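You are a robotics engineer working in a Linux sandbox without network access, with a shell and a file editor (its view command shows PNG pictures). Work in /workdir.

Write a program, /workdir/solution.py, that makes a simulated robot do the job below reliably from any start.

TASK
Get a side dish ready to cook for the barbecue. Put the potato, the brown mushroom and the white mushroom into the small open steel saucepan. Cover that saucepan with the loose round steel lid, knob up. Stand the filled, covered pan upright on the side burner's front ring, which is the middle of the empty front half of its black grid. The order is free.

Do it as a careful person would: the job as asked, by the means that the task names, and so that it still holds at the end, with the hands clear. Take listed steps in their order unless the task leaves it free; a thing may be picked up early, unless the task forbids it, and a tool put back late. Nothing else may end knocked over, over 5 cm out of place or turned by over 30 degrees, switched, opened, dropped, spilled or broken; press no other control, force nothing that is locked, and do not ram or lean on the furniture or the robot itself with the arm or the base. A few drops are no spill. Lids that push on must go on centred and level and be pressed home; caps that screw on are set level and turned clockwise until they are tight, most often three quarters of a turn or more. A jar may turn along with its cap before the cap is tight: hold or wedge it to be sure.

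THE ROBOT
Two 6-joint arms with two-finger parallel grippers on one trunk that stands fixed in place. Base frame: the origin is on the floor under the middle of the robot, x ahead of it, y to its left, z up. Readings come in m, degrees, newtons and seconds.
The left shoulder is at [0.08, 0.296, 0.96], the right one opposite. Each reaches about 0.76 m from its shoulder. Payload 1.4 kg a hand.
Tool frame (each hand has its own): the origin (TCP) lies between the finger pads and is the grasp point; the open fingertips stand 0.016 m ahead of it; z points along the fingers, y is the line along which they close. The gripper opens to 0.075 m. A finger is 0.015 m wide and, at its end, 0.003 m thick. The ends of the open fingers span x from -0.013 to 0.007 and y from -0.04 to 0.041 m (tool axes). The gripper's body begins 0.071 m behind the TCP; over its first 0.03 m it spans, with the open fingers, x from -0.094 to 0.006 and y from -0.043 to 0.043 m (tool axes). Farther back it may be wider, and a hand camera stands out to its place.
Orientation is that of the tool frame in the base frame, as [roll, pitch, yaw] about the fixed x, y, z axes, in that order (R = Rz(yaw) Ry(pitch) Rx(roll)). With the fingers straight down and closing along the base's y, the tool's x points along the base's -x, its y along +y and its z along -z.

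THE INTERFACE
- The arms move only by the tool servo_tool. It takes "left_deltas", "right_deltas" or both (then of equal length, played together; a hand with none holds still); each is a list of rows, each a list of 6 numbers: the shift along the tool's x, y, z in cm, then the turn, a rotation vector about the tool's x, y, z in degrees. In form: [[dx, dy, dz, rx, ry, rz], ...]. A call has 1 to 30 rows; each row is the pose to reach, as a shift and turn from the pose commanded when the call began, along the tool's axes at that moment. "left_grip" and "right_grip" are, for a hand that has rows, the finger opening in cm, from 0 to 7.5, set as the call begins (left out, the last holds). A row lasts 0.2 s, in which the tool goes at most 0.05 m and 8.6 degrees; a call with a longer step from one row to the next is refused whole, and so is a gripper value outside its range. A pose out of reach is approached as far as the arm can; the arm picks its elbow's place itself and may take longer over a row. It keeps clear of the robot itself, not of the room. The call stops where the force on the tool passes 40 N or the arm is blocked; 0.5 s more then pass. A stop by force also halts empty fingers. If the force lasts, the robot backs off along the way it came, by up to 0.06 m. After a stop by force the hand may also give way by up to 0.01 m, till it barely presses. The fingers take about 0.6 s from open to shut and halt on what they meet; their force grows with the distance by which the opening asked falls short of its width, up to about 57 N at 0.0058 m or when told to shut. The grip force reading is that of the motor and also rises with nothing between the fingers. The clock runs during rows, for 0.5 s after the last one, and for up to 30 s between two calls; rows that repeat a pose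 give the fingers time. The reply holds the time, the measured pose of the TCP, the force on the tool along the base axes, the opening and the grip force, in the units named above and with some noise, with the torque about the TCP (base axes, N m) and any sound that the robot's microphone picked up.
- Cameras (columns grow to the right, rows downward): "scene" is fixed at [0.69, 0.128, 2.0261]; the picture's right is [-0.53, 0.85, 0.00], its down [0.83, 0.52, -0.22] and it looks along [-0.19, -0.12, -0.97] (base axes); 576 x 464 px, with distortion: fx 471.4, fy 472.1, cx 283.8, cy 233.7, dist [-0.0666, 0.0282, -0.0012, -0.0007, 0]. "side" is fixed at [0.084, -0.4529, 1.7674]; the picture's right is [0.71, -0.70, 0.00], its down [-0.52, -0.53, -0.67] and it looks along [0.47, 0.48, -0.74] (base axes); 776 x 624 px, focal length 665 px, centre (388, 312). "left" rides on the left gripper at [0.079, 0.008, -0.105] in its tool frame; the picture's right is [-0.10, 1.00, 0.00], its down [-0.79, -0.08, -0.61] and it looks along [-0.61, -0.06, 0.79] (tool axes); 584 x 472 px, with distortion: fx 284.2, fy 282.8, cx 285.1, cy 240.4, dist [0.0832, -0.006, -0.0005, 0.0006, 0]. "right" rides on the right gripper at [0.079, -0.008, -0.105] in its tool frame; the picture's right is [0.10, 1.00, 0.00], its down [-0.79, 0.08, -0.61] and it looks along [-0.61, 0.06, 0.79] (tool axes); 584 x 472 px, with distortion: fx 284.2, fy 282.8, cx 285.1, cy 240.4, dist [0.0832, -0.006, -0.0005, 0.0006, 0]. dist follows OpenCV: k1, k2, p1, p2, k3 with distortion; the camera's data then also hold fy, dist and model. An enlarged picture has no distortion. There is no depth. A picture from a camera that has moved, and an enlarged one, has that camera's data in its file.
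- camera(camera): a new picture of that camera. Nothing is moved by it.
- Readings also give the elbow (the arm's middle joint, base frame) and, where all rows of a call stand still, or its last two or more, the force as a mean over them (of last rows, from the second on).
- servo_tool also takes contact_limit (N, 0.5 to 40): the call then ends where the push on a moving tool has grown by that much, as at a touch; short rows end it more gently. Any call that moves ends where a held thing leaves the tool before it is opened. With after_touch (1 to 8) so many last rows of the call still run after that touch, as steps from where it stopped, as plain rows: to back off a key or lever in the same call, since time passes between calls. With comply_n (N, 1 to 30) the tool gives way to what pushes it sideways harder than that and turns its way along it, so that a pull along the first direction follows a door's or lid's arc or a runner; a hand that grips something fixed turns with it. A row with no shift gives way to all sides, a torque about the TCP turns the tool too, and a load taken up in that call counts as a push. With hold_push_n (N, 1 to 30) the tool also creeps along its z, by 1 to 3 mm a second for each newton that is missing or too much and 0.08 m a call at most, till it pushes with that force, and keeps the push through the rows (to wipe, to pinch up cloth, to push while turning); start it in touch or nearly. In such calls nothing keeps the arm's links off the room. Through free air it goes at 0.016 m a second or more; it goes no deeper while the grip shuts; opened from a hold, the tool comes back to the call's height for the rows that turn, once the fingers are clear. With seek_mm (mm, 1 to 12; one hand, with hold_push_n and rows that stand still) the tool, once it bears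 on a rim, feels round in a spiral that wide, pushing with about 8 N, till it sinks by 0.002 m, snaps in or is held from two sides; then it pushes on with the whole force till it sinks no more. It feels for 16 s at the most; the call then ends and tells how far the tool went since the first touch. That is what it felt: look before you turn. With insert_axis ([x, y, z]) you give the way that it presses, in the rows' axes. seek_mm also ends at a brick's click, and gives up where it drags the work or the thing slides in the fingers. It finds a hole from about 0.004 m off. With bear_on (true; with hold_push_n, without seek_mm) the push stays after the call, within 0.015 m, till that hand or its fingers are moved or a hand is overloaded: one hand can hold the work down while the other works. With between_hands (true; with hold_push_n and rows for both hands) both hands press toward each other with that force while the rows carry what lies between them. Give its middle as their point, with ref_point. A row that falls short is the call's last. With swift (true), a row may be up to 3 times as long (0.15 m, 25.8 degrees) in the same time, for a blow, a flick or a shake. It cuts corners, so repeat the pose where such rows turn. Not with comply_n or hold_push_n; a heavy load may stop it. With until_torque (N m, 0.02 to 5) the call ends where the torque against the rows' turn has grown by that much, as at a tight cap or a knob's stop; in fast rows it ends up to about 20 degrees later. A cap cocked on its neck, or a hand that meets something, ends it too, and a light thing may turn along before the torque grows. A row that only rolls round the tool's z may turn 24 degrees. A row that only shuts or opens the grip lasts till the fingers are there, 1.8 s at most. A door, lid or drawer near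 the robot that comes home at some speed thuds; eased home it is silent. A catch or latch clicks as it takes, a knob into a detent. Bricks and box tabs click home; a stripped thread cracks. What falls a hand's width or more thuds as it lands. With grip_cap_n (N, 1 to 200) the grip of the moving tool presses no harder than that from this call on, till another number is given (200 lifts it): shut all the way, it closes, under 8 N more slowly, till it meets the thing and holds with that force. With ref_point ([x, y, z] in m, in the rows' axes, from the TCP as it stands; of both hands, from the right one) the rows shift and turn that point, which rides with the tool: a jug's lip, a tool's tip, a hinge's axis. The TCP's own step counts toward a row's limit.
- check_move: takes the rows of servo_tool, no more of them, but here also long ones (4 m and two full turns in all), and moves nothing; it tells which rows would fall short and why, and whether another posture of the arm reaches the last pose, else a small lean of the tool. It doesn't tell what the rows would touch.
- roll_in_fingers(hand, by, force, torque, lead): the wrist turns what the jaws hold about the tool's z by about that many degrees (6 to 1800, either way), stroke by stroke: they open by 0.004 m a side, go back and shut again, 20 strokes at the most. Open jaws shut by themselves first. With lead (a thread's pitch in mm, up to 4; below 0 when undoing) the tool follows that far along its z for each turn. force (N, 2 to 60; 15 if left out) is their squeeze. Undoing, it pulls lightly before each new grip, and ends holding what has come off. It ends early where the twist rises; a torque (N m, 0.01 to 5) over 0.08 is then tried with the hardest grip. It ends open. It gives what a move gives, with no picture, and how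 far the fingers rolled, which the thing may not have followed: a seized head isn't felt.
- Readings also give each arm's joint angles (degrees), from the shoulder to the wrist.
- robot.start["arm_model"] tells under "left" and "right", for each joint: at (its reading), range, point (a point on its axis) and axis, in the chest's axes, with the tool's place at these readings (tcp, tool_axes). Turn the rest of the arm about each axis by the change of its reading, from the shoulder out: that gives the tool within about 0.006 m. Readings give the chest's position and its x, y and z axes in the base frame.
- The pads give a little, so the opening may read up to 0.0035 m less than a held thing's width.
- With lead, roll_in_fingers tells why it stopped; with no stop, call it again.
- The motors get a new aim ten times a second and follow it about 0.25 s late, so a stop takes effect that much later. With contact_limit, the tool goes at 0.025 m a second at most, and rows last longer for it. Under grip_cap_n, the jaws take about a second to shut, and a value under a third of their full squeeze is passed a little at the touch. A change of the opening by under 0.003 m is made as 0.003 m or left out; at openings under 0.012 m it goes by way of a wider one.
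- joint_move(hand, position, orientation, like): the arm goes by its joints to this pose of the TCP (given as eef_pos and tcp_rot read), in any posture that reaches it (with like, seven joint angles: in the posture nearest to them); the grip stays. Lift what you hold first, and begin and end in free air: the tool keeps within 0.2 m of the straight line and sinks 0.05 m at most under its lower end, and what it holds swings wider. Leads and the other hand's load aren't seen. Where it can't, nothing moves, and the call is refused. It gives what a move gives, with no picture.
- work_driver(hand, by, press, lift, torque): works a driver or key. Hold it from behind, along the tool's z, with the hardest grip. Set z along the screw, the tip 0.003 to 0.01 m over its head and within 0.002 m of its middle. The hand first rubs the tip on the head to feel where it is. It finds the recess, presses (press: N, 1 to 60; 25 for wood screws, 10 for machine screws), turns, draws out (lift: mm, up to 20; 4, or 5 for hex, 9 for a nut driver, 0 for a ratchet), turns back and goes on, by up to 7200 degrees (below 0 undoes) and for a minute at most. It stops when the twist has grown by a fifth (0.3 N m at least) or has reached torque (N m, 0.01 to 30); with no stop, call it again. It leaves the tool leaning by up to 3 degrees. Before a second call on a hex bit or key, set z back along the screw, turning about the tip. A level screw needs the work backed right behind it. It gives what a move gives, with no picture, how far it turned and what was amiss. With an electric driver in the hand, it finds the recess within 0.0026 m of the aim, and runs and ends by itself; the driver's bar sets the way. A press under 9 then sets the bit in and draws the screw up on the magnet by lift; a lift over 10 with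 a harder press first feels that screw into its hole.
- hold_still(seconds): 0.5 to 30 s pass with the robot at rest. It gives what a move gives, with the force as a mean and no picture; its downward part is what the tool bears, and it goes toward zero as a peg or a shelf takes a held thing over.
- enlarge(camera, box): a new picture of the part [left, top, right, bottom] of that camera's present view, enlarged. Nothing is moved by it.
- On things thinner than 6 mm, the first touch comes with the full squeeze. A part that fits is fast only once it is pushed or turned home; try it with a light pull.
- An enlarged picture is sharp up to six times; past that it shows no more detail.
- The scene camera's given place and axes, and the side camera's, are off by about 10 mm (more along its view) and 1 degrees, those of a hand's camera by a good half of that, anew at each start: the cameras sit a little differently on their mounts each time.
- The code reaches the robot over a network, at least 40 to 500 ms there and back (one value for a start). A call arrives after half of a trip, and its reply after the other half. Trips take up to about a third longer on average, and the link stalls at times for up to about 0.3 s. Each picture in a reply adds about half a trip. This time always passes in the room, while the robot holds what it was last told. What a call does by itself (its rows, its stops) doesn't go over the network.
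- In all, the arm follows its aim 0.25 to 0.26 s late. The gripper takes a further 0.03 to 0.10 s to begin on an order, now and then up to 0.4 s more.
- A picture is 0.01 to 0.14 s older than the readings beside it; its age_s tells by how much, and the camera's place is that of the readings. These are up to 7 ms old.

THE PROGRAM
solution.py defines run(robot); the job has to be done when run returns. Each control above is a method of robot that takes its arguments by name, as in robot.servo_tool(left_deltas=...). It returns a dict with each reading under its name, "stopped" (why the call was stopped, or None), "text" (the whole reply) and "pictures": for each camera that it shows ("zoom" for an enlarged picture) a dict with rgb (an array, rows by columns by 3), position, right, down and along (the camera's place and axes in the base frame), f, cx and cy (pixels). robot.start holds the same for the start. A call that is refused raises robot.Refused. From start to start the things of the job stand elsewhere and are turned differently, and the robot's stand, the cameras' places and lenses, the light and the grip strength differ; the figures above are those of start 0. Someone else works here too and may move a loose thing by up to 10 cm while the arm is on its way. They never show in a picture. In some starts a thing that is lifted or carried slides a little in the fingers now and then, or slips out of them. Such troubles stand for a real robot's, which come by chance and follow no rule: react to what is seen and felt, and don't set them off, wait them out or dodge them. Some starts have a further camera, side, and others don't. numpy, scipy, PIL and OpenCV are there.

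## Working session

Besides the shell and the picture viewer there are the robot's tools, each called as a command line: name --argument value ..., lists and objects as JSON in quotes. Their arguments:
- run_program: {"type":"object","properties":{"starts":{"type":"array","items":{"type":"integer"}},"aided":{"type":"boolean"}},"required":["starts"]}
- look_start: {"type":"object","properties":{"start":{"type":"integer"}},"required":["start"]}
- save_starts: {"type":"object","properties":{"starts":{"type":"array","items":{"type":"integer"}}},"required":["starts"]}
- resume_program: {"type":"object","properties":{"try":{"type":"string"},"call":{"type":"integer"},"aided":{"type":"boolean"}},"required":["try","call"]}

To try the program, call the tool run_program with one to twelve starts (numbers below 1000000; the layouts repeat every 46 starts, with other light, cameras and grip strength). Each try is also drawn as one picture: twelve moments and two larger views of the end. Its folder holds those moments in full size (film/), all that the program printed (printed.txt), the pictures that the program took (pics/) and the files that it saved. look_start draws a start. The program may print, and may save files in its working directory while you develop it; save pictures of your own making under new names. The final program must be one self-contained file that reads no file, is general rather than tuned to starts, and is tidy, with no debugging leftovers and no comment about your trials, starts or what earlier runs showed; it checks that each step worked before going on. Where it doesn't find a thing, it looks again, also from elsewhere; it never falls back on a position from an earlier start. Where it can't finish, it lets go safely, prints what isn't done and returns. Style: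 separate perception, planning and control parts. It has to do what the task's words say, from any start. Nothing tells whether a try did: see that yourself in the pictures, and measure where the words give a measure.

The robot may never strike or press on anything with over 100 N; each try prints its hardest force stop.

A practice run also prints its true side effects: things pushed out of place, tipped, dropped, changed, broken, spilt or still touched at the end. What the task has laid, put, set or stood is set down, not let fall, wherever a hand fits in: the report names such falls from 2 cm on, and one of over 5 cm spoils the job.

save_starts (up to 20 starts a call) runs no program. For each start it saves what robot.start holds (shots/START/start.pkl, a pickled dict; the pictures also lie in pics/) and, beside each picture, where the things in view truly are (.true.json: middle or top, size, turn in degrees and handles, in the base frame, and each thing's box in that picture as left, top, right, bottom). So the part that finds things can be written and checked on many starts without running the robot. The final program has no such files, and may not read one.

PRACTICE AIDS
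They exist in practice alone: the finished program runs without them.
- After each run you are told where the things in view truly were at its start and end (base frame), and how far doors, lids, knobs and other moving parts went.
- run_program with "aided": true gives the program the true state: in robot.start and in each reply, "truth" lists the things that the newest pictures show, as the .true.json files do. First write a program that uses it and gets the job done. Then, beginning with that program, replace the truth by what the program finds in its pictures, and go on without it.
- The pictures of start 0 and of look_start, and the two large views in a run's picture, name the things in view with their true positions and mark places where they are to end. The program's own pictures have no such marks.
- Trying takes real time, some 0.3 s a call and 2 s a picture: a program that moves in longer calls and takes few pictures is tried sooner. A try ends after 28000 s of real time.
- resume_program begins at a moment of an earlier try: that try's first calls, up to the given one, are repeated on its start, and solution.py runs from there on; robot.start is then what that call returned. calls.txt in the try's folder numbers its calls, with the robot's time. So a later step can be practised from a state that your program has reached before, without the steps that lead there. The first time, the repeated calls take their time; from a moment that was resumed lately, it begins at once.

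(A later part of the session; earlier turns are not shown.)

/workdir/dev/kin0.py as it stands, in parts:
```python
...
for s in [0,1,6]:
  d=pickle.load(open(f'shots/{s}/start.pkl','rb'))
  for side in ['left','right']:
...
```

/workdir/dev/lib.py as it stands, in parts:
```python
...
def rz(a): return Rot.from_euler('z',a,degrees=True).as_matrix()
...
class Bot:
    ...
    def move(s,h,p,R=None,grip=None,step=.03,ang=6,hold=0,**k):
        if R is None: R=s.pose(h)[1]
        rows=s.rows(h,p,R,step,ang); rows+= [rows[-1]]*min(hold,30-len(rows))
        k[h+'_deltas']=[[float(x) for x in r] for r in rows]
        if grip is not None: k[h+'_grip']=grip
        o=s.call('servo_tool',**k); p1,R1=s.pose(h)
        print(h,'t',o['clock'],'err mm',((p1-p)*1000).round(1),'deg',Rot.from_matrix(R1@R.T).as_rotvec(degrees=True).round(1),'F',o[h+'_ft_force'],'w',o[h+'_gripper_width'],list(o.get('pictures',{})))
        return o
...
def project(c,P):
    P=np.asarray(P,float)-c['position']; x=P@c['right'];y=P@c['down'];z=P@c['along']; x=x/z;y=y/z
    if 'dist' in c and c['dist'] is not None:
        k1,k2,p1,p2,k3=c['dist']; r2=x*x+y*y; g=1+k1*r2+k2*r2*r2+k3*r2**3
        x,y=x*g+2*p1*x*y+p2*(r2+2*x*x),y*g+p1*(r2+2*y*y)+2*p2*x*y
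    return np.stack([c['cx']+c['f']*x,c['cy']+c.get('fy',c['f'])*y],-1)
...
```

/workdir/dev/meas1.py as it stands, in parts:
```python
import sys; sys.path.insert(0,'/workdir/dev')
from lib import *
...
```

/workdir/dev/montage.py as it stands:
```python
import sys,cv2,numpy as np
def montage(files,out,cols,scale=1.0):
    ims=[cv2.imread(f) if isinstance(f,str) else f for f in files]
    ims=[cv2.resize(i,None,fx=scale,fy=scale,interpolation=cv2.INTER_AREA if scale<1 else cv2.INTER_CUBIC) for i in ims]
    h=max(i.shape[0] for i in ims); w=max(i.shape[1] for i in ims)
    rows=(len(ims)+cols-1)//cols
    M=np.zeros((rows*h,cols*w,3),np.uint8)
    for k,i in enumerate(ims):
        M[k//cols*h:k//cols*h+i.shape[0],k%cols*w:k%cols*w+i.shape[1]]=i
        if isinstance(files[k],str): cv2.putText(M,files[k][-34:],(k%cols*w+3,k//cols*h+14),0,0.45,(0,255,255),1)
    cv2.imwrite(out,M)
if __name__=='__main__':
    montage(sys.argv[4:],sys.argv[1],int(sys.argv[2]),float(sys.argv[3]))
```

View /tmp/m1.png

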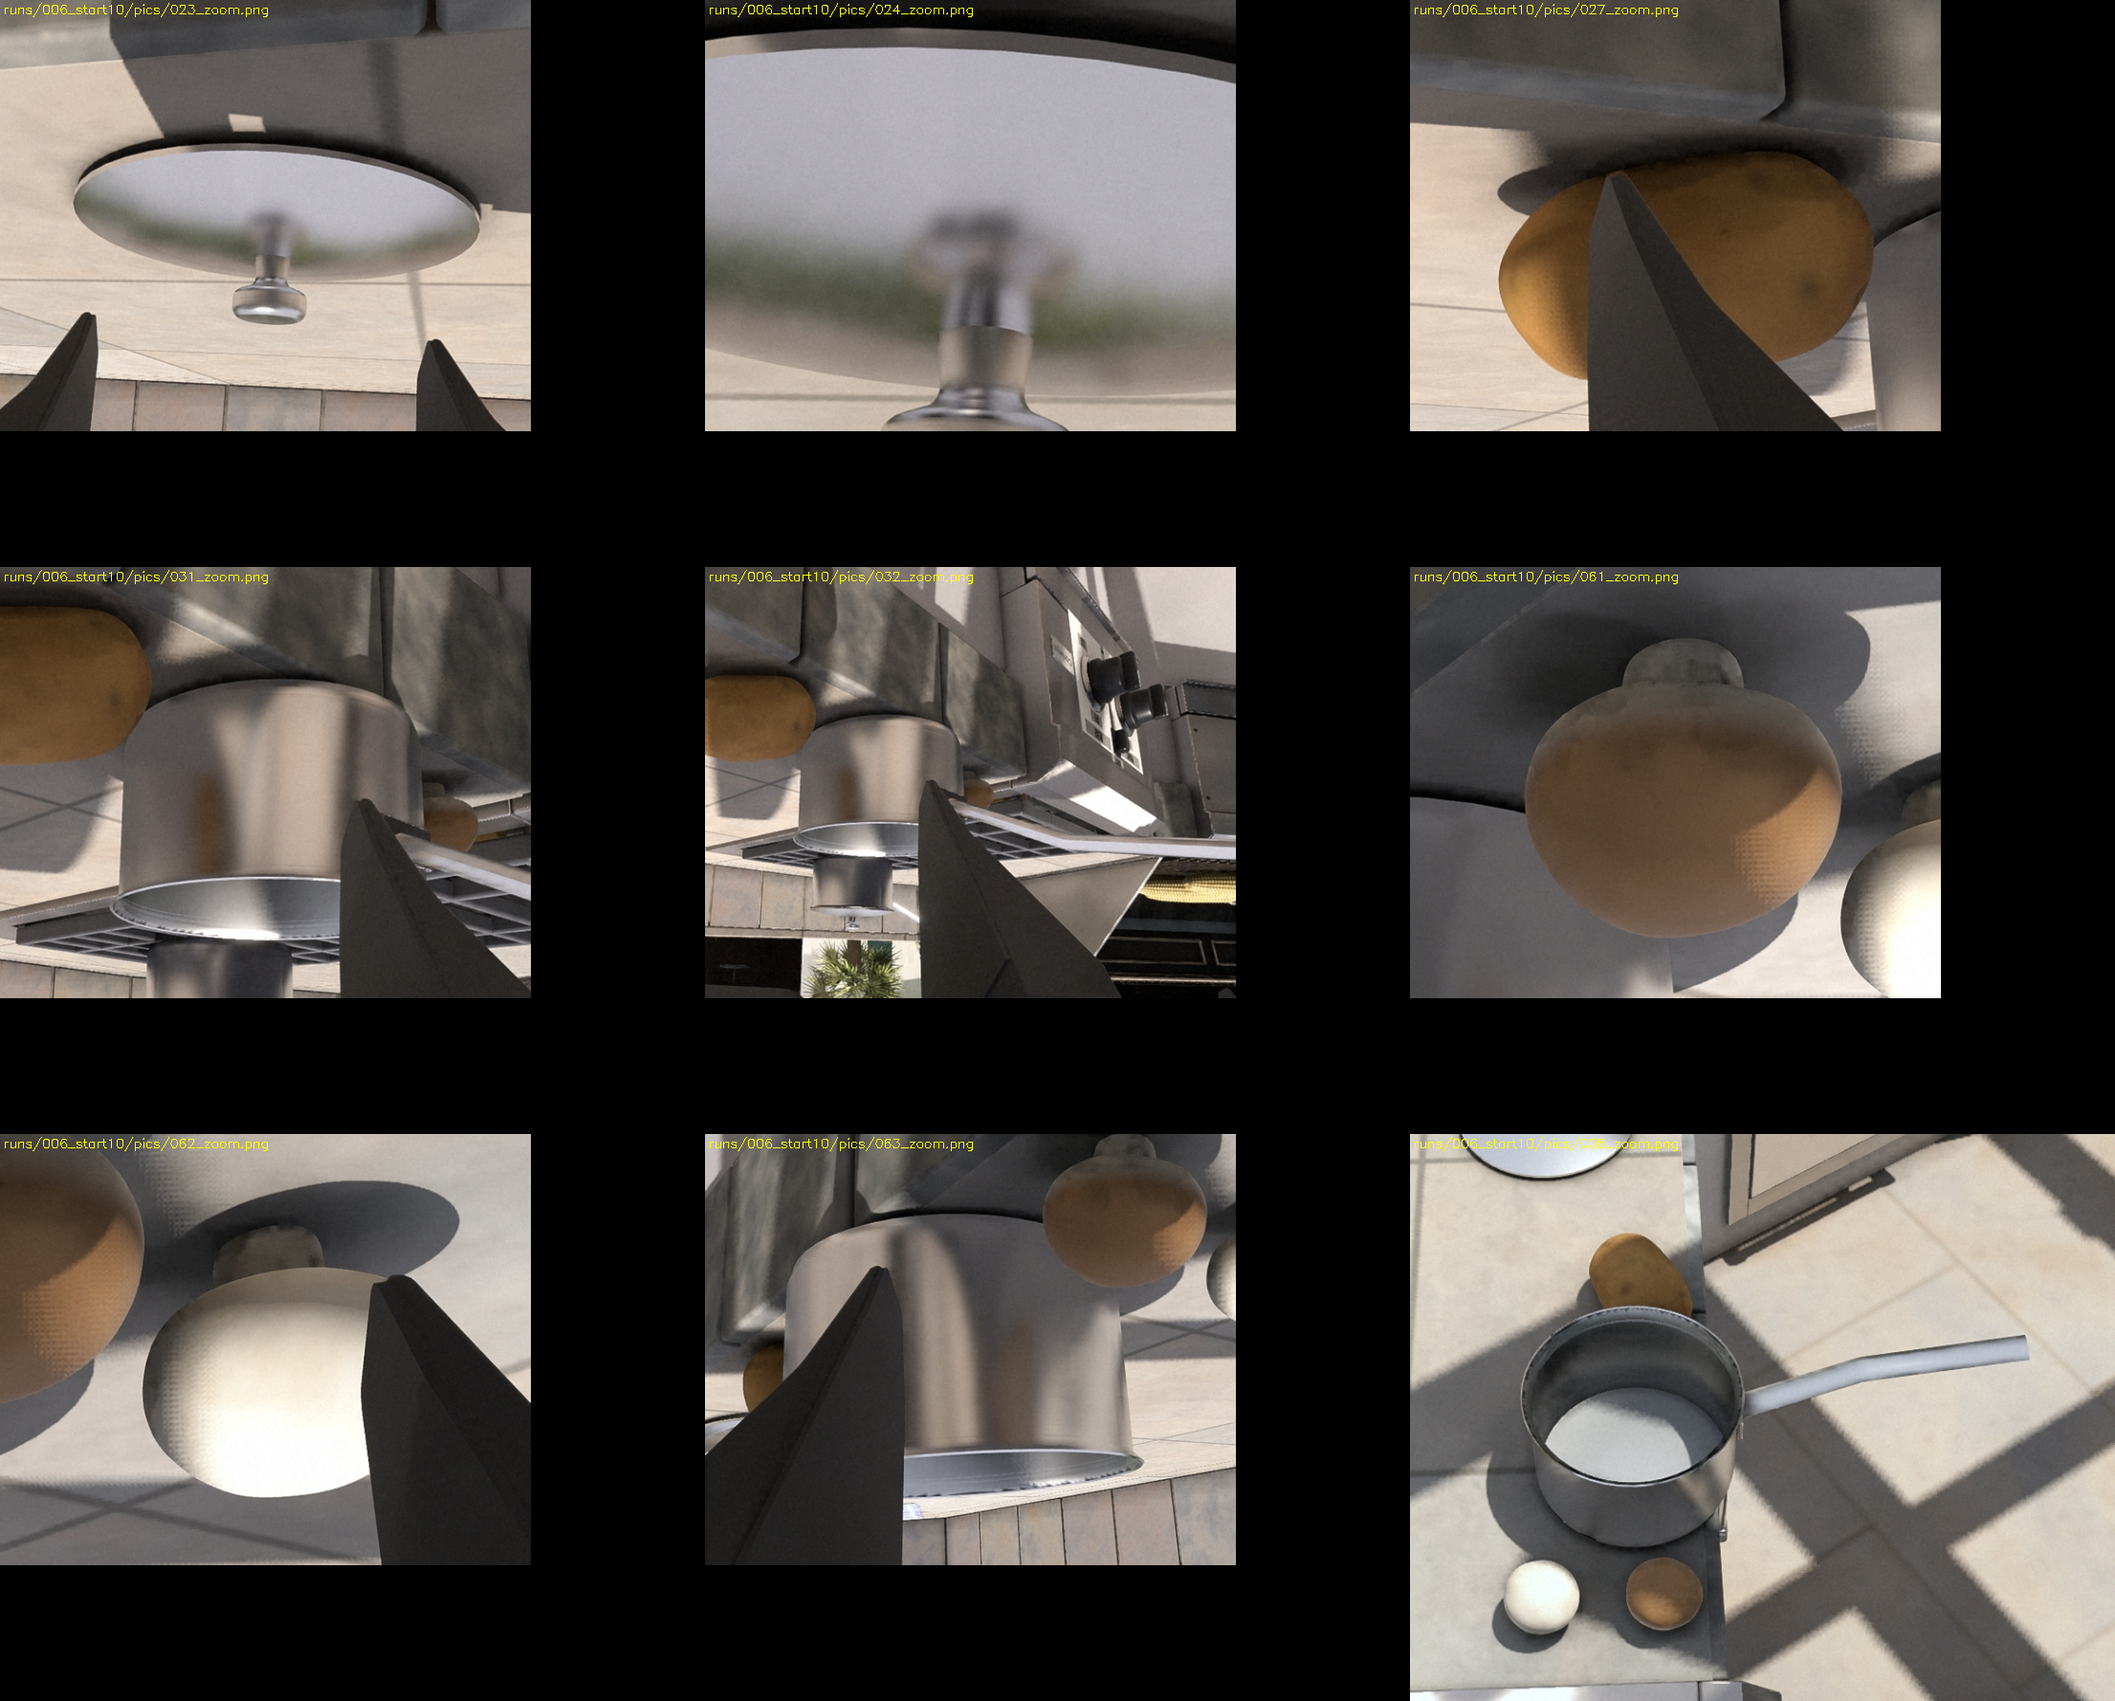

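```bash
cd /workdir; ls runs/006_start10/pics | head -12; cat > dev/meas2.py <<'E'
import sys,json; sys.path.insert(0,'/workdir/dev')
from lib import *
from scipy.optimize import least_squares
# fit object dimensions and camera corrections to the true boxes of all saved starts
def circ(r,z,n=72): a=np.linspace(0,2*np.pi,n,endpoint=False); return np.stack([r*np.cos(a),r*np.sin(a),z+0*a],-1)
def adj(c,x):
    Q=Rot.from_rotvec(x[3:6],degrees=True).as_matrix(); c=dict(c)
    c['position']=c['position']+x[:3]/1000
    for k in ['right','down','along']: c[k]=Q@c[k]
    return c
for s in [10]:
  d=pickle.load(open(f'shots/{s}/start.pkl','rb'))
L=pickle.load(open('runs/006_start10/log.pkl','rb'))
Z=[o['pictures']['zoom'] for n,k,o in L if n=='enlarge']
from montage import montage
def grid(im):
    im=im[...,::-1].copy()
    for x in range(0,im.shape[1],50): cv2.line(im,(x,0),(x,8),(0,0,255),1); cv2.putText(im,str(x),(x,20),0,.35,(0,0,255),1)
    for y in range(0,im.shape[0],50): cv2.line(im,(0,y),(8,y),(0,0,255),1); cv2.putText(im,str(y),(10,y+4),0,.35,(0,0,255),1)
    return im
montage([grid(Z[i]['rgb']) for i in [0,6,5,11]],'/tmp/m1.png',2)
for i in [0,6,5,11]: print({k:v for k,v in Z[i].items() if k!='rgb'})
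E
python3 dev/meas2.py
```

```text
000_left.json
000_left.png
000_right.json
000_right.png
000_scene.json
000_scene.png
000_side.json
000_side.png
008_zoom.json
008_zoom.png
009_zoom.json
009_zoom.png
{'position': array([0.4243, 0.5618, 1.8374]), 'right': array([-0.9809, -0.1944,  0.    ]), 'down': array([-0.1628,  0.8213, -0.5468]), 'along': array([ 0.1063, -0.5364, -0.8373]), 'f': 1713.8, 'cx': 279.1, 'cy': 386.6, 'age_s': 0.035}
{'position': array([ 0.438 , -0.2515,  1.9958]), 'right': array([ 0.9138, -0.4062,  0.    ]), 'down': array([-0.3847, -0.8656, -0.3205]), 'along': array([ 0.1302,  0.2928, -0.9473]), 'f': 1229.1, 'cx': 346.1, 'cy': 69.4, 'age_s': 0.031}
{'position': array([0.4243, 0.5618, 1.8374]), 'right': array([-0.9809, -0.1944,  0.    ]), 'down': array([-0.1628,  0.8213, -0.5468]), 'along': array([ 0.1063, -0.5364, -0.8373]), 'f': 1181.5, 'cx': 654.5, 'cy': 97.7, 'age_s': 0.041}
{'position': array([ 0.438 , -0.2515,  1.9958]), 'right': array([ 0.9138, -0.4062,  0.    ]), 'down': array([-0.3847, -0.8656, -0.3205]), 'along': array([ 0.1302,  0.2928, -0.9473]), 'f': 823.3, 'cx': 280.6, 'cy': 430.9, 'age_s': 0.04}
```

View /tmp/m1.png

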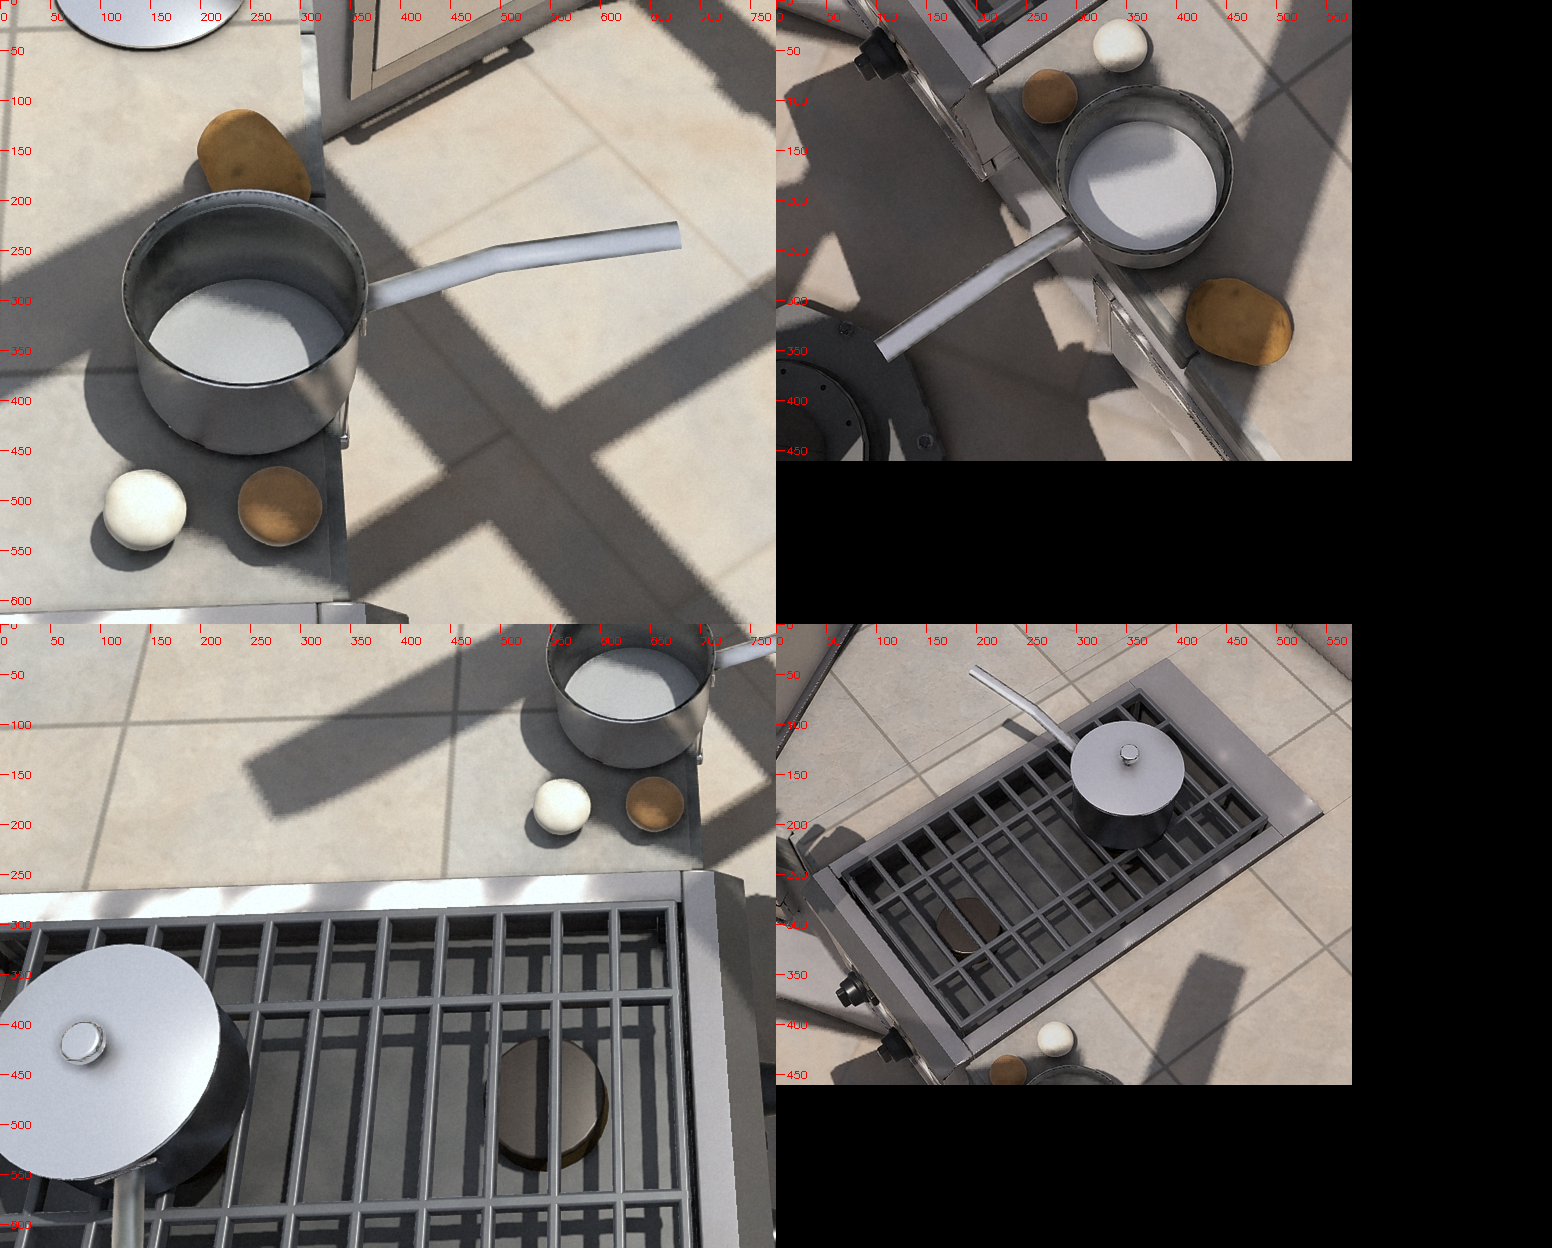

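```bash
cd /workdir; cat > dev/fit0.py <<'E'
import sys,json; sys.path.insert(0,'/workdir/dev')
from lib import *
from montage import montage
from scipy.ndimage import map_coordinates
def adj(c,x,pivot=None):
    Q=Rot.from_rotvec(x[3:6],degrees=True).as_matrix(); c=dict(c)
    pv=c['position'] if pivot is None else pivot
    c['position']=pv+Q@(c['position']-pv)+np.array(x[:3])/1000
    for k in ['right','down','along']: c[k]=Q@c[k]
    return c
def circle(C,r,n=60,a0=0,a1=2*np.pi):
    a=np.linspace(a0,a1,n,endpoint=False); e=np.stack([np.cos(a),np.sin(a),0*a],-1)
    return C+r*e,np.stack([-e[:,1],e[:,0],0*a],-1)
def ellipsoid(C,ax,yaw,eye,n=40):
    A=rz(yaw)@np.diag(ax); e=np.linalg.solve(A,eye-C); d=np.linalg.norm(e); w=e/d
    u=np.cross(w,[.01,.02,1]); u/=np.linalg.norm(u); v=np.cross(w,u); a=np.linspace(0,2*np.pi,n,endpoint=False)[:,None]
    return C+(w/d+np.sqrt(1-1/d/d)*(np.cos(a)*u+np.sin(a)*v))@A.T,(-np.sin(a)*u+np.cos(a)*v)@A.T
def line(A,B,n): t=np.linspace(0,1,n)[:,None]; return A+(B-A)*t,(B-A)+0*t
def tube(A,B,r,eye,n,rz_=None):
    P,T=line(A,B,n); s=np.cross(T,P-eye); s/=np.linalg.norm(s,axis=1)[:,None]
    if rz_ is not None: r=np.sqrt((r**2)*(1-s[:,2:]**2)+rz_**2*s[:,2:]**2)
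    return np.r_[P+r*s,P-r*s],np.r_[T,T]
D=dict(rim_z=85,rim_r=72,body_r=69,lid_z=6,lid_r=74,m_z=27,m_r=24.5,m_h=17,h0=70,h1=112,h1r=150,h2=126,hw=8,hh=5,pa=45,pb=31,pc=26.5,pyaw=0,grid_f=285,grid_w=155)
def world(T,D,eye):
    out=[]; V=lambda p,z:np.array([p[0],p[1],.92+z/1000])
    for t in T:
        n=t['name']
        if n=='mushroom': out.append(ellipsoid(V(t['centre'],D['m_z']),np.array([D['m_r'],D['m_r'],D['m_h']])/1000,0,eye))
        if n=='potato': out.append(ellipsoid(V(t['centre'],26.5),np.array([D['pa'],D['pb'],D['pc']])/1000,t['yaw']+D['pyaw'],eye))
        if n=='small saucepan lid': out.append(circle(V(t['centre'],D['lid_z']),D['lid_r']/1000))
        if n=='small saucepan':
            e=rz(t['yaw'])[:,0]; c=np.array(t['centre'])-e*.093
            out.append(circle(V(c,D['rim_z']),D['rim_r']/1000))
            out.append(tube(V(c,15),V(c,75),D['body_r']/1000,eye,10))
            K=[V(c+e*.07,D['h0']),V(c+e*D['h1r']/1000,D['h1']),V(c+e*.257,D['h2'])]
            out.append(tube(K[0]*.8+K[1]*.2,K[1],D['hw']/1000,eye,12,D['hh']/1000)); out.append(tube(K[1],K[2],D['hw']/1000,eye,12,D['hh']/1000))
    return np.concatenate([o[0] for o in out]),np.concatenate([o[1] for o in out])
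def match(c,img,P,T,rng):
    u=project(c,P); t=project(c,P+T*1e-4)-u; t/=np.linalg.norm(t,axis=1)[:,None]+1e-12; n=np.c_[-t[:,1],t[:,0]]
    s=np.arange(-rng-1,rng+1.01,.5); S=u[:,None]+n[:,None]*s[None,:,None]-.5
    prof=sum(cv2.remap(img,(S[...,0]+k*t[:,None,0]).astype('f'),(S[...,1]+k*t[:,None,1]).astype('f'),cv2.INTER_LINEAR) for k in (-2,-1,0,1,2))/5
    g=np.linalg.norm(prof[:,4:]-prof[:,:-4],axis=2); s=s[2:-2]
    j=(np.sqrt(g)*np.exp(-.5*(s/rng)**2)).argmax(1); w=np.minimum(1,g[np.arange(len(j)),j]/.15)
    H,W=img.shape[:2]; w*=(u[:,0]>rng)&(u[:,0]<W-rng)&(u[:,1]>rng)&(u[:,1]<H-rng)&((P-c['position'])@c['along']>.03)
    if 'mask' in c: w*=c['mask'][np.clip(u[:,1],0,H-1).astype(int),np.clip(u[:,0],0,W-1).astype(int)]
    return u+n*s[j,None],n,w
def prep(c): return np.log(cv2.GaussianBlur(c['rgb'].astype('f'),(0,0),.8)+20)
def coarse(c,img,P,T,rng):
    u=project(c,P); t=project(c,P+T*1e-4)-u; t/=np.linalg.norm(t,axis=1)[:,None]+1e-12
    g=cv2.GaussianBlur(img,(0,0),2); gx=cv2.Sobel(g,-1,1,0)/8; gy=cv2.Sobel(g,-1,0,1)/8; H,W=g.shape[:2]
    best=(-1,)
    ok=((P-c['position'])@c['along']>.03)
    for dy in range(-rng,rng+1,2):
      for dx in range(-rng,rng+1,2):
        x=(u[:,0]+dx).astype(int);y=(u[:,1]+dy).astype(int); m=ok&(x>=0)&(x<W)&(y>=0)&(y<H); x=x[m];y=y[m]
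        a=np.linalg.norm(-gx[y,x]*t[m,1:]+gy[y,x]*t[m,:1],axis=1); b=np.linalg.norm(gx[y,x]*t[m,:1]+gy[y,x]*t[m,1:],axis=1)
        sc=((a-b)/(a+b+.03)*(c['mask'][y,x] if 'mask' in c else 1)).sum()
        if sc>best[0]: best=(sc,dx,dy)
    return best
def draw(c,P,scale=1):
    im=c['rgb'][...,::-1].copy()
    for u in project(c,P)[(P-c['position'])@c['along']>.03]:
        if abs(u).max()<5000: cv2.circle(im,(int(u[0]),int(u[1])),1,(0,255,0),-1)
    return im
from scipy.optimize import least_squares
if __name__=='__main__':
    L=pickle.load(open('runs/006_start10/log.pkl','rb')); T=L[0][2]['truth']
    Z=[o['pictures']['zoom'] for n,k,o in L if n=='enlarge'][:12]
    use=[0,1,2,3,4,6,7,8,9,10]; imgs={i:prep(Z[i]) for i in use}
    x=np.zeros(12+len(D)); keys=list(D)
    for k,i in enumerate([0,6]):
        _,dx,dy=coarse(Z[i],imgs[i],*world(T,D,Z[i]['position']),70); c=Z[i]
        x[6*k+3:6*k+6]=np.degrees((c['right']*dy-c['down']*dx)/c['f']); print(dx,dy)
    def st(x): return {k:D[k]+x[12+j] for j,k in enumerate(keys)},{i:adj(Z[i],x[:6] if i<6 else x[6:12]) for i in use}
    for rng in [14,12,10,8,6,5,4,4]:
        d,C=st(x); M={i:match(C[i],imgs[i],*world(T,d,C[i]['position']),rng) for i in use}
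        def res(x):
            d,C=st(x); r=[x[:12]/np.tile([10,10,15,1,1,1],2),x[12:]/8]
            for i in use:
                u,n,w=M[i]; r.append(w*((project(C[i],world(T,d,C[i]['position'])[0])-u)*n).sum(1)/(C[i]['f']/1000))
            return np.concatenate(r)
        x=least_squares(res,x,loss='soft_l1',f_scale=.5).x
    d,C=st(x); print(x[:12],{k:round(v,1) for k,v in d.items()})
    montage([draw(C[i],world(T,d,C[i]['position'])[0]) for i in [0,4,6,9]],'/tmp/m1.png',2)
    pickle.dump((x[:12],d),open('dev/cal10.pkl','wb'))
E
python3 dev/fit0.py
```

```text
8 -10
-10 10
[18.1518 -0.7226  4.1947  0.6158  0.8159 -0.2628 28.8004 -1.9312  6.0591  0.2928  1.0714 -0.2845] {'rim_z': np.float64(86.5), 'rim_r': np.float64(72.5), 'body_r': np.float64(73.9), 'lid_z': np.float64(-3.3), 'lid_r': np.float64(74.1), 'm_z': np.float64(22.9), 'm_r': np.float64(25.0), 'm_h': np.float64(20.1), 'h0': np.float64(66.8), 'h1': np.float64(106.3), 'h1r': np.float64(151.0), 'h2': np.float64(126.8), 'hw': np.float64(9.8), 'hh': np.float64(1.4), 'pa': np.float64(47.4), 'pb': np.float64(32.8), 'pc': np.float64(12.6), 'pyaw': np.float64(-5.6), 'grid_f': np.float64(285.0), 'grid_w': np.float64(155.0)}
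```

View /tmp/m1.png

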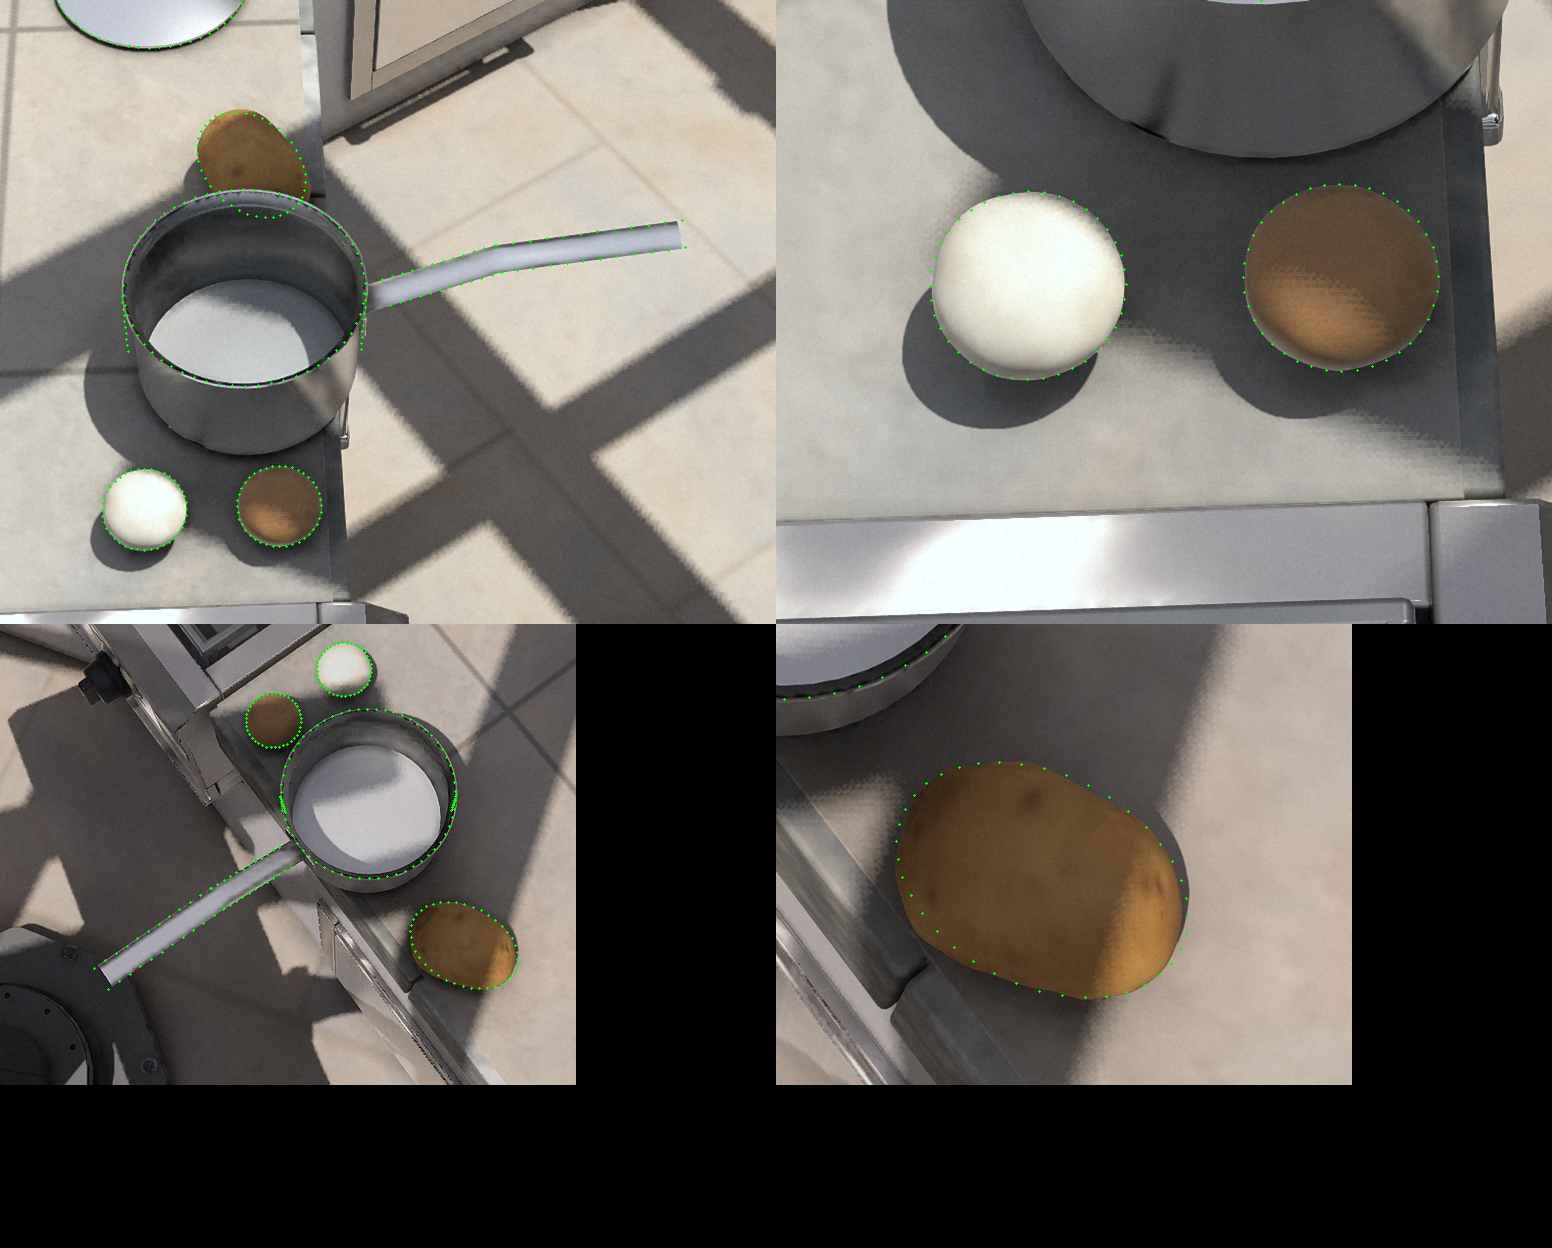

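```bash
cd /workdir; cat > dev/fit1.py <<'E'
import sys; sys.path.insert(0,'/workdir/dev')
from fit0 import *
def superell(C,ax,yaw,eye,e=2.6,n=40):
    # occluding contour through the support function of a dense cloud
    a,b=np.meshgrid(np.linspace(0,2*np.pi,60),np.linspace(0,np.pi,31)); d=np.stack([np.cos(b),np.sin(b)*np.cos(a),np.sin(b)*np.sin(a)],-1).reshape(-1,3)
    d/= ((np.abs(d[:,0])**e+np.hypot(d[:,1],d[:,2])**e)**(1/e))[:,None]
    X=C+(d*ax)@rz(yaw).T; w=C-eye; w/=np.linalg.norm(w); u=np.cross(w,[.01,.02,1]); u/=np.linalg.norm(u); v=np.cross(w,u)
    Y=X-eye; p=np.c_[Y@u,Y@v]/(Y@w)[:,None]; t=np.linspace(0,2*np.pi,n,endpoint=False)
    j=(p@np.array([np.cos(t),np.sin(t)])).argmax(0)
    return X[j],-np.sin(t)[:,None]*u+np.cos(t)[:,None]*v
D=dict(rim_z=86,rim_r=72,body_r=69,bot_r=66,lid_z=5,lid_r=74,m_z=25,m_r=24.7,m_h=18,h0=70,h1=108,h1r=150,h2=127,hw=8,hh=5,knob_r=14,knob_z=34)
def world(T,D,eye):
    out=[]; V=lambda p,z:np.array([p[0],p[1],.92+z/1000])
    for t in T:
        n=t['name']
        if n=='mushroom': out.append(ellipsoid(V(t['centre'],D['m_z']),np.array([D['m_r'],D['m_r'],D['m_h']])/1000,0,eye))
        if n=='potato': out.append(superell(V(t['centre'],26.5),np.array([45,31.5,26])/1000,t['yaw'],eye))
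        if n=='small saucepan lid':
            a=np.arctan2(*(eye-t['centre'])[[1,0]]); out.append(circle(V(t['centre'],D['lid_z']),D['lid_r']/1000,40,a-2,a+2))
            out.append(tube(V(t['centre'],31),V(t['centre'],36),D['knob_r']/1000,eye,3))
        if n=='small saucepan':
            e=rz(t['yaw'])[:,0]; c=np.array(t['centre'])-e*.093; a=np.arctan2(*(eye-c)[[1,0]])
            out.append(circle(V(c,D['rim_z']),D['rim_r']/1000))
            out.append(circle(V(c,1.5),D['bot_r']/1000,20,a-.9,a+.9))
            out.append(tube(V(c,15),V(c,70),D['body_r']/1000,eye,10))
            K=[V(c+e*.07,D['h0']),V(c+e*D['h1r']/1000,D['h1']),V(c+e*.257,D['h2'])]
            out.append(tube(K[0]*.8+K[1]*.2,K[1],D['hw']/1000,eye,12,D['hh']/1000)); out.append(tube(K[1],K[2],D['hw']/1000,eye,12,D['hh']/1000))
        if n=='pan support':
            R=rz(t['yaw']); c=V(t['centre'],27.5); K=[c+R@[a*.155,b*.285,0] for a,b in [(-1,-1),(1,-1),(1,1),(-1,1)]]
            for i in range(4): out.append(line(K[i],K[i-1],15))
    return np.concatenate([o[0] for o in out]),np.concatenate([o[1] for o in out])
def gmask(c,p,R):
    H,W=c['rgb'].shape[:2]; m=np.ones((H,W),np.uint8)
    for s in (-1,1):
        X=np.array([[x,s*y,z] for x,y,z in [(9,35,18),(9,43,18),(-6,35,18),(9,35,-52),(9,70,-52),(-92,35,-50),(-92,70,-50),(9,70,-66)]])/1000
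        cv2.fillConvexPoly(m,cv2.convexHull(project(c,p+X@R.T).astype(np.int32)),0)
    X=np.array([[x,y,z] for x in (8,-92) for y in (-70,70) for z in (-52,-75)])/1000
    cv2.fillConvexPoly(m,cv2.convexHull(project(c,p+X@R.T).astype(np.int32)),0)
    return cv2.erode(m,np.ones((15,15)))
def views(L):
    V=[];last={}
    for n,k,o in L:
        last.update(o)
        if n in('camera','enlarge') and k['camera'] in ('left','right'):
            h=k['camera']; c=dict(list(o['pictures'].values())[0]); p=np.array(last[h+'_eef_pos']);R=Rot.from_euler('xyz',last[h+'_tcp_rot'],degrees=True).as_matrix()
            c['mask']=gmask(c,p,R); c['img']=prep(c)
            if n=='camera': V.append(dict(h=h,p=p,R=R,q=ik(h,p,R)[0],pics=[c],x=np.zeros(6)))
            else: V[-1]['pics'].append(c)
    return V
def fit_view(v,T,d,x0=None):
    best=None
    c=v['pics'][0]
    starts=[x0] if x0 is not None else []
    if x0 is None:
      for roll in (-4,0,4):
        x=np.r_[0,0,0,c['along']*roll]; cc=adj(c,x,v['p']); sc,dx,dy=coarse(cc,c['img'],*world(T,d,cc['position']),30)
        w=np.degrees((c['right']*dy-c['down']*dx)/c['f']); x[3:]+=w; x[:3]=-np.cross(np.radians(w),c['position']-v['p'])*1000; starts.append(x)
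    for x in starts:
        for rng in [10,8,6,5,4,3,3]:
            cc=adj(c,x,v['p']); P,Tn=world(T,d,cc['position']); u,n,w=match(cc,c['img'],P,Tn,rng)
            x=least_squares(lambda x:np.r_[x/[8,8,8,4,4,4],w*np.nan_to_num(((project(adj(c,x,v['p']),P)-u)*n).sum(1))],x,loss='cauchy',f_scale=rng/4).x
        r=np.nan_to_num(((project(adj(c,x,v['p']),P)-u)*n).sum(1)); sc=(w*(abs(r)<1)).sum()
        if best is None or sc>best[0]: best=(sc,x,(w>0).sum())
    return best
if __name__=='__main__':
    L=pickle.load(open(sys.argv[1]+'/log.pkl','rb')); T=L[0][2]['truth']; V=views(L)
    for v in V:
        sc,v['x'],n=fit_view(v,T,D); print(v['h'],v['q'].round(0),v['x'].round(1),'tool',(v['R'].T@v['x'][3:]).round(1),int(sc),n)
    montage([draw(adj(v['pics'][0],v['x'],v['p']),world(T,D,adj(v['pics'][0],v['x'],v['p'])['position'])[0])[::-1,::-1].copy() for v in V[:20]],'/tmp/m1.png',5,.68)
    pickle.dump([v['x'] for v in V],open('/tmp/x.pkl','wb'))
E
python3 dev/fit1.py runs/006_start10
```

```text
right [-6. 25. 81. 23.  1. -1.] [-11.6  -3.4  -7.3   0.2   4.2   0.1] tool [ 0.1  4.2 -0.2] 49 57
right [ -3.  13.  94.  36.  14. -18.] [-9.6 -0.8 -0.3 -1.9  4.4 -2.2] tool [1.7 4.8 1.5] 67 123
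right [ -4.  13.  77.  63.  31. -47.] [-4.1 -7.5 -0.5 -1.6  3.8 -0.7] tool [-1.   3.6  1.8] 139 193
right [  2.  14.  62.  68.  18. -22.] [-7.3 -3.2 -3.8 -1.6  3.2 -1.9] tool [1.  3.6 1.6] 174 293
right [ 16.  19.  62.  59.  -1. -44.] [ -4.3 -14.3  -1.9  -1.    3.   -0.9] tool [-1.6  2.8  0.6] 123 153
right [ 17.  20.  67.  54.  -1. -88.] [ 2.8 -6.8 -3.1 -2.3  2.5 -1.5] tool [-3.   2.2  0.2] 70 105
right [   9.   19.   76.   47.    4. -115.] [ -0.2 -13.4  -1.8   0.3   0.9  -1.1] tool [-0.9  0.   1.2] 77 106
right [ 6. 18. 58. 64.  3. -4.] [-12.3   1.9  -9.6  -1.3   1.8  -1.7] tool [1.8 2.  0.7] 143 208
right [-0. 28. 49. 64. 10. 33.] [-10.    4.2  -4.7  -0.8   3.1  -0.7] tool [2.6 2.  0.6] 75 83
right [ 1. 21. 66. 55.  9. 80.] [-4.7  5.3 -5.2 -0.2  2.2 -1.3] tool [ 2.2 -0.5  1.2] 74 91
right [ 0. 14. 67. 58. -0.  1.] [-12.5  -1.2  -5.9  -0.2   2.8  -0.7] tool [0.6 2.8 0.4] 103 139
right [ 6. 17. 58. 65.  2. -4.] [-11.3  -0.2  -9.1  -1.3   1.9  -2. ] tool [2.  2.1 0.9] 134 202
left [-23.   8.  72.  65.  -4.   5.] [16.8 -6.4 -8.6  0.   1.2 -0.2] tool [ 0.5  1.  -0.2] 159 235
left [-25.  10.  92.  42.  -4.   5.] [12.1 -7.7 -6.4  0.8  1.  -0.3] tool [0.  1.2 0.3] 107 141
left [-25.  22.  63.  70.  -2.   5.] [ 14.3 -12.6 -16.8   1.2  -1.9  -0.2] tool [-1.7 -1.1  1. ] 101 148
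left [-29.  13.  69.  64.  -0.  45.] [  7.9 -11.9 -14.3   1.    0.1  -0.1] tool [-0.1  0.8  0.5] 197 259
left [-27.  16.  68.  60.  -1.  92.] [  1.   -9.3 -14.5   0.8   0.9   0. ] tool [1.2 0.3 0.1] 156 214
left [-23.  11.  70.  65.  -4.   7.] [15.3 -8.4 -9.1  0.3  1.1 -0.5] tool [0.5 1.1 0.3] 145 217
left [-20.  22.  57.  61.  -4. -41.] [15.1 -3.9 -9.   0.9  0.1 -0.2] tool [-0.6  0.1  0.7] 115 169
left [-10.  13.  76.  52.  -9. -79.] [  9.8  -0.1 -12.    1.9  -1.    0.8] tool [ 0.1 -2.2  0.7] 79 108
left [-23.   9.  72.  65.  -4.   5.] [15.9 -8.  -6.9  0.6  1.3 -0.2] tool [0.2 1.4 0.1] 162 239
```

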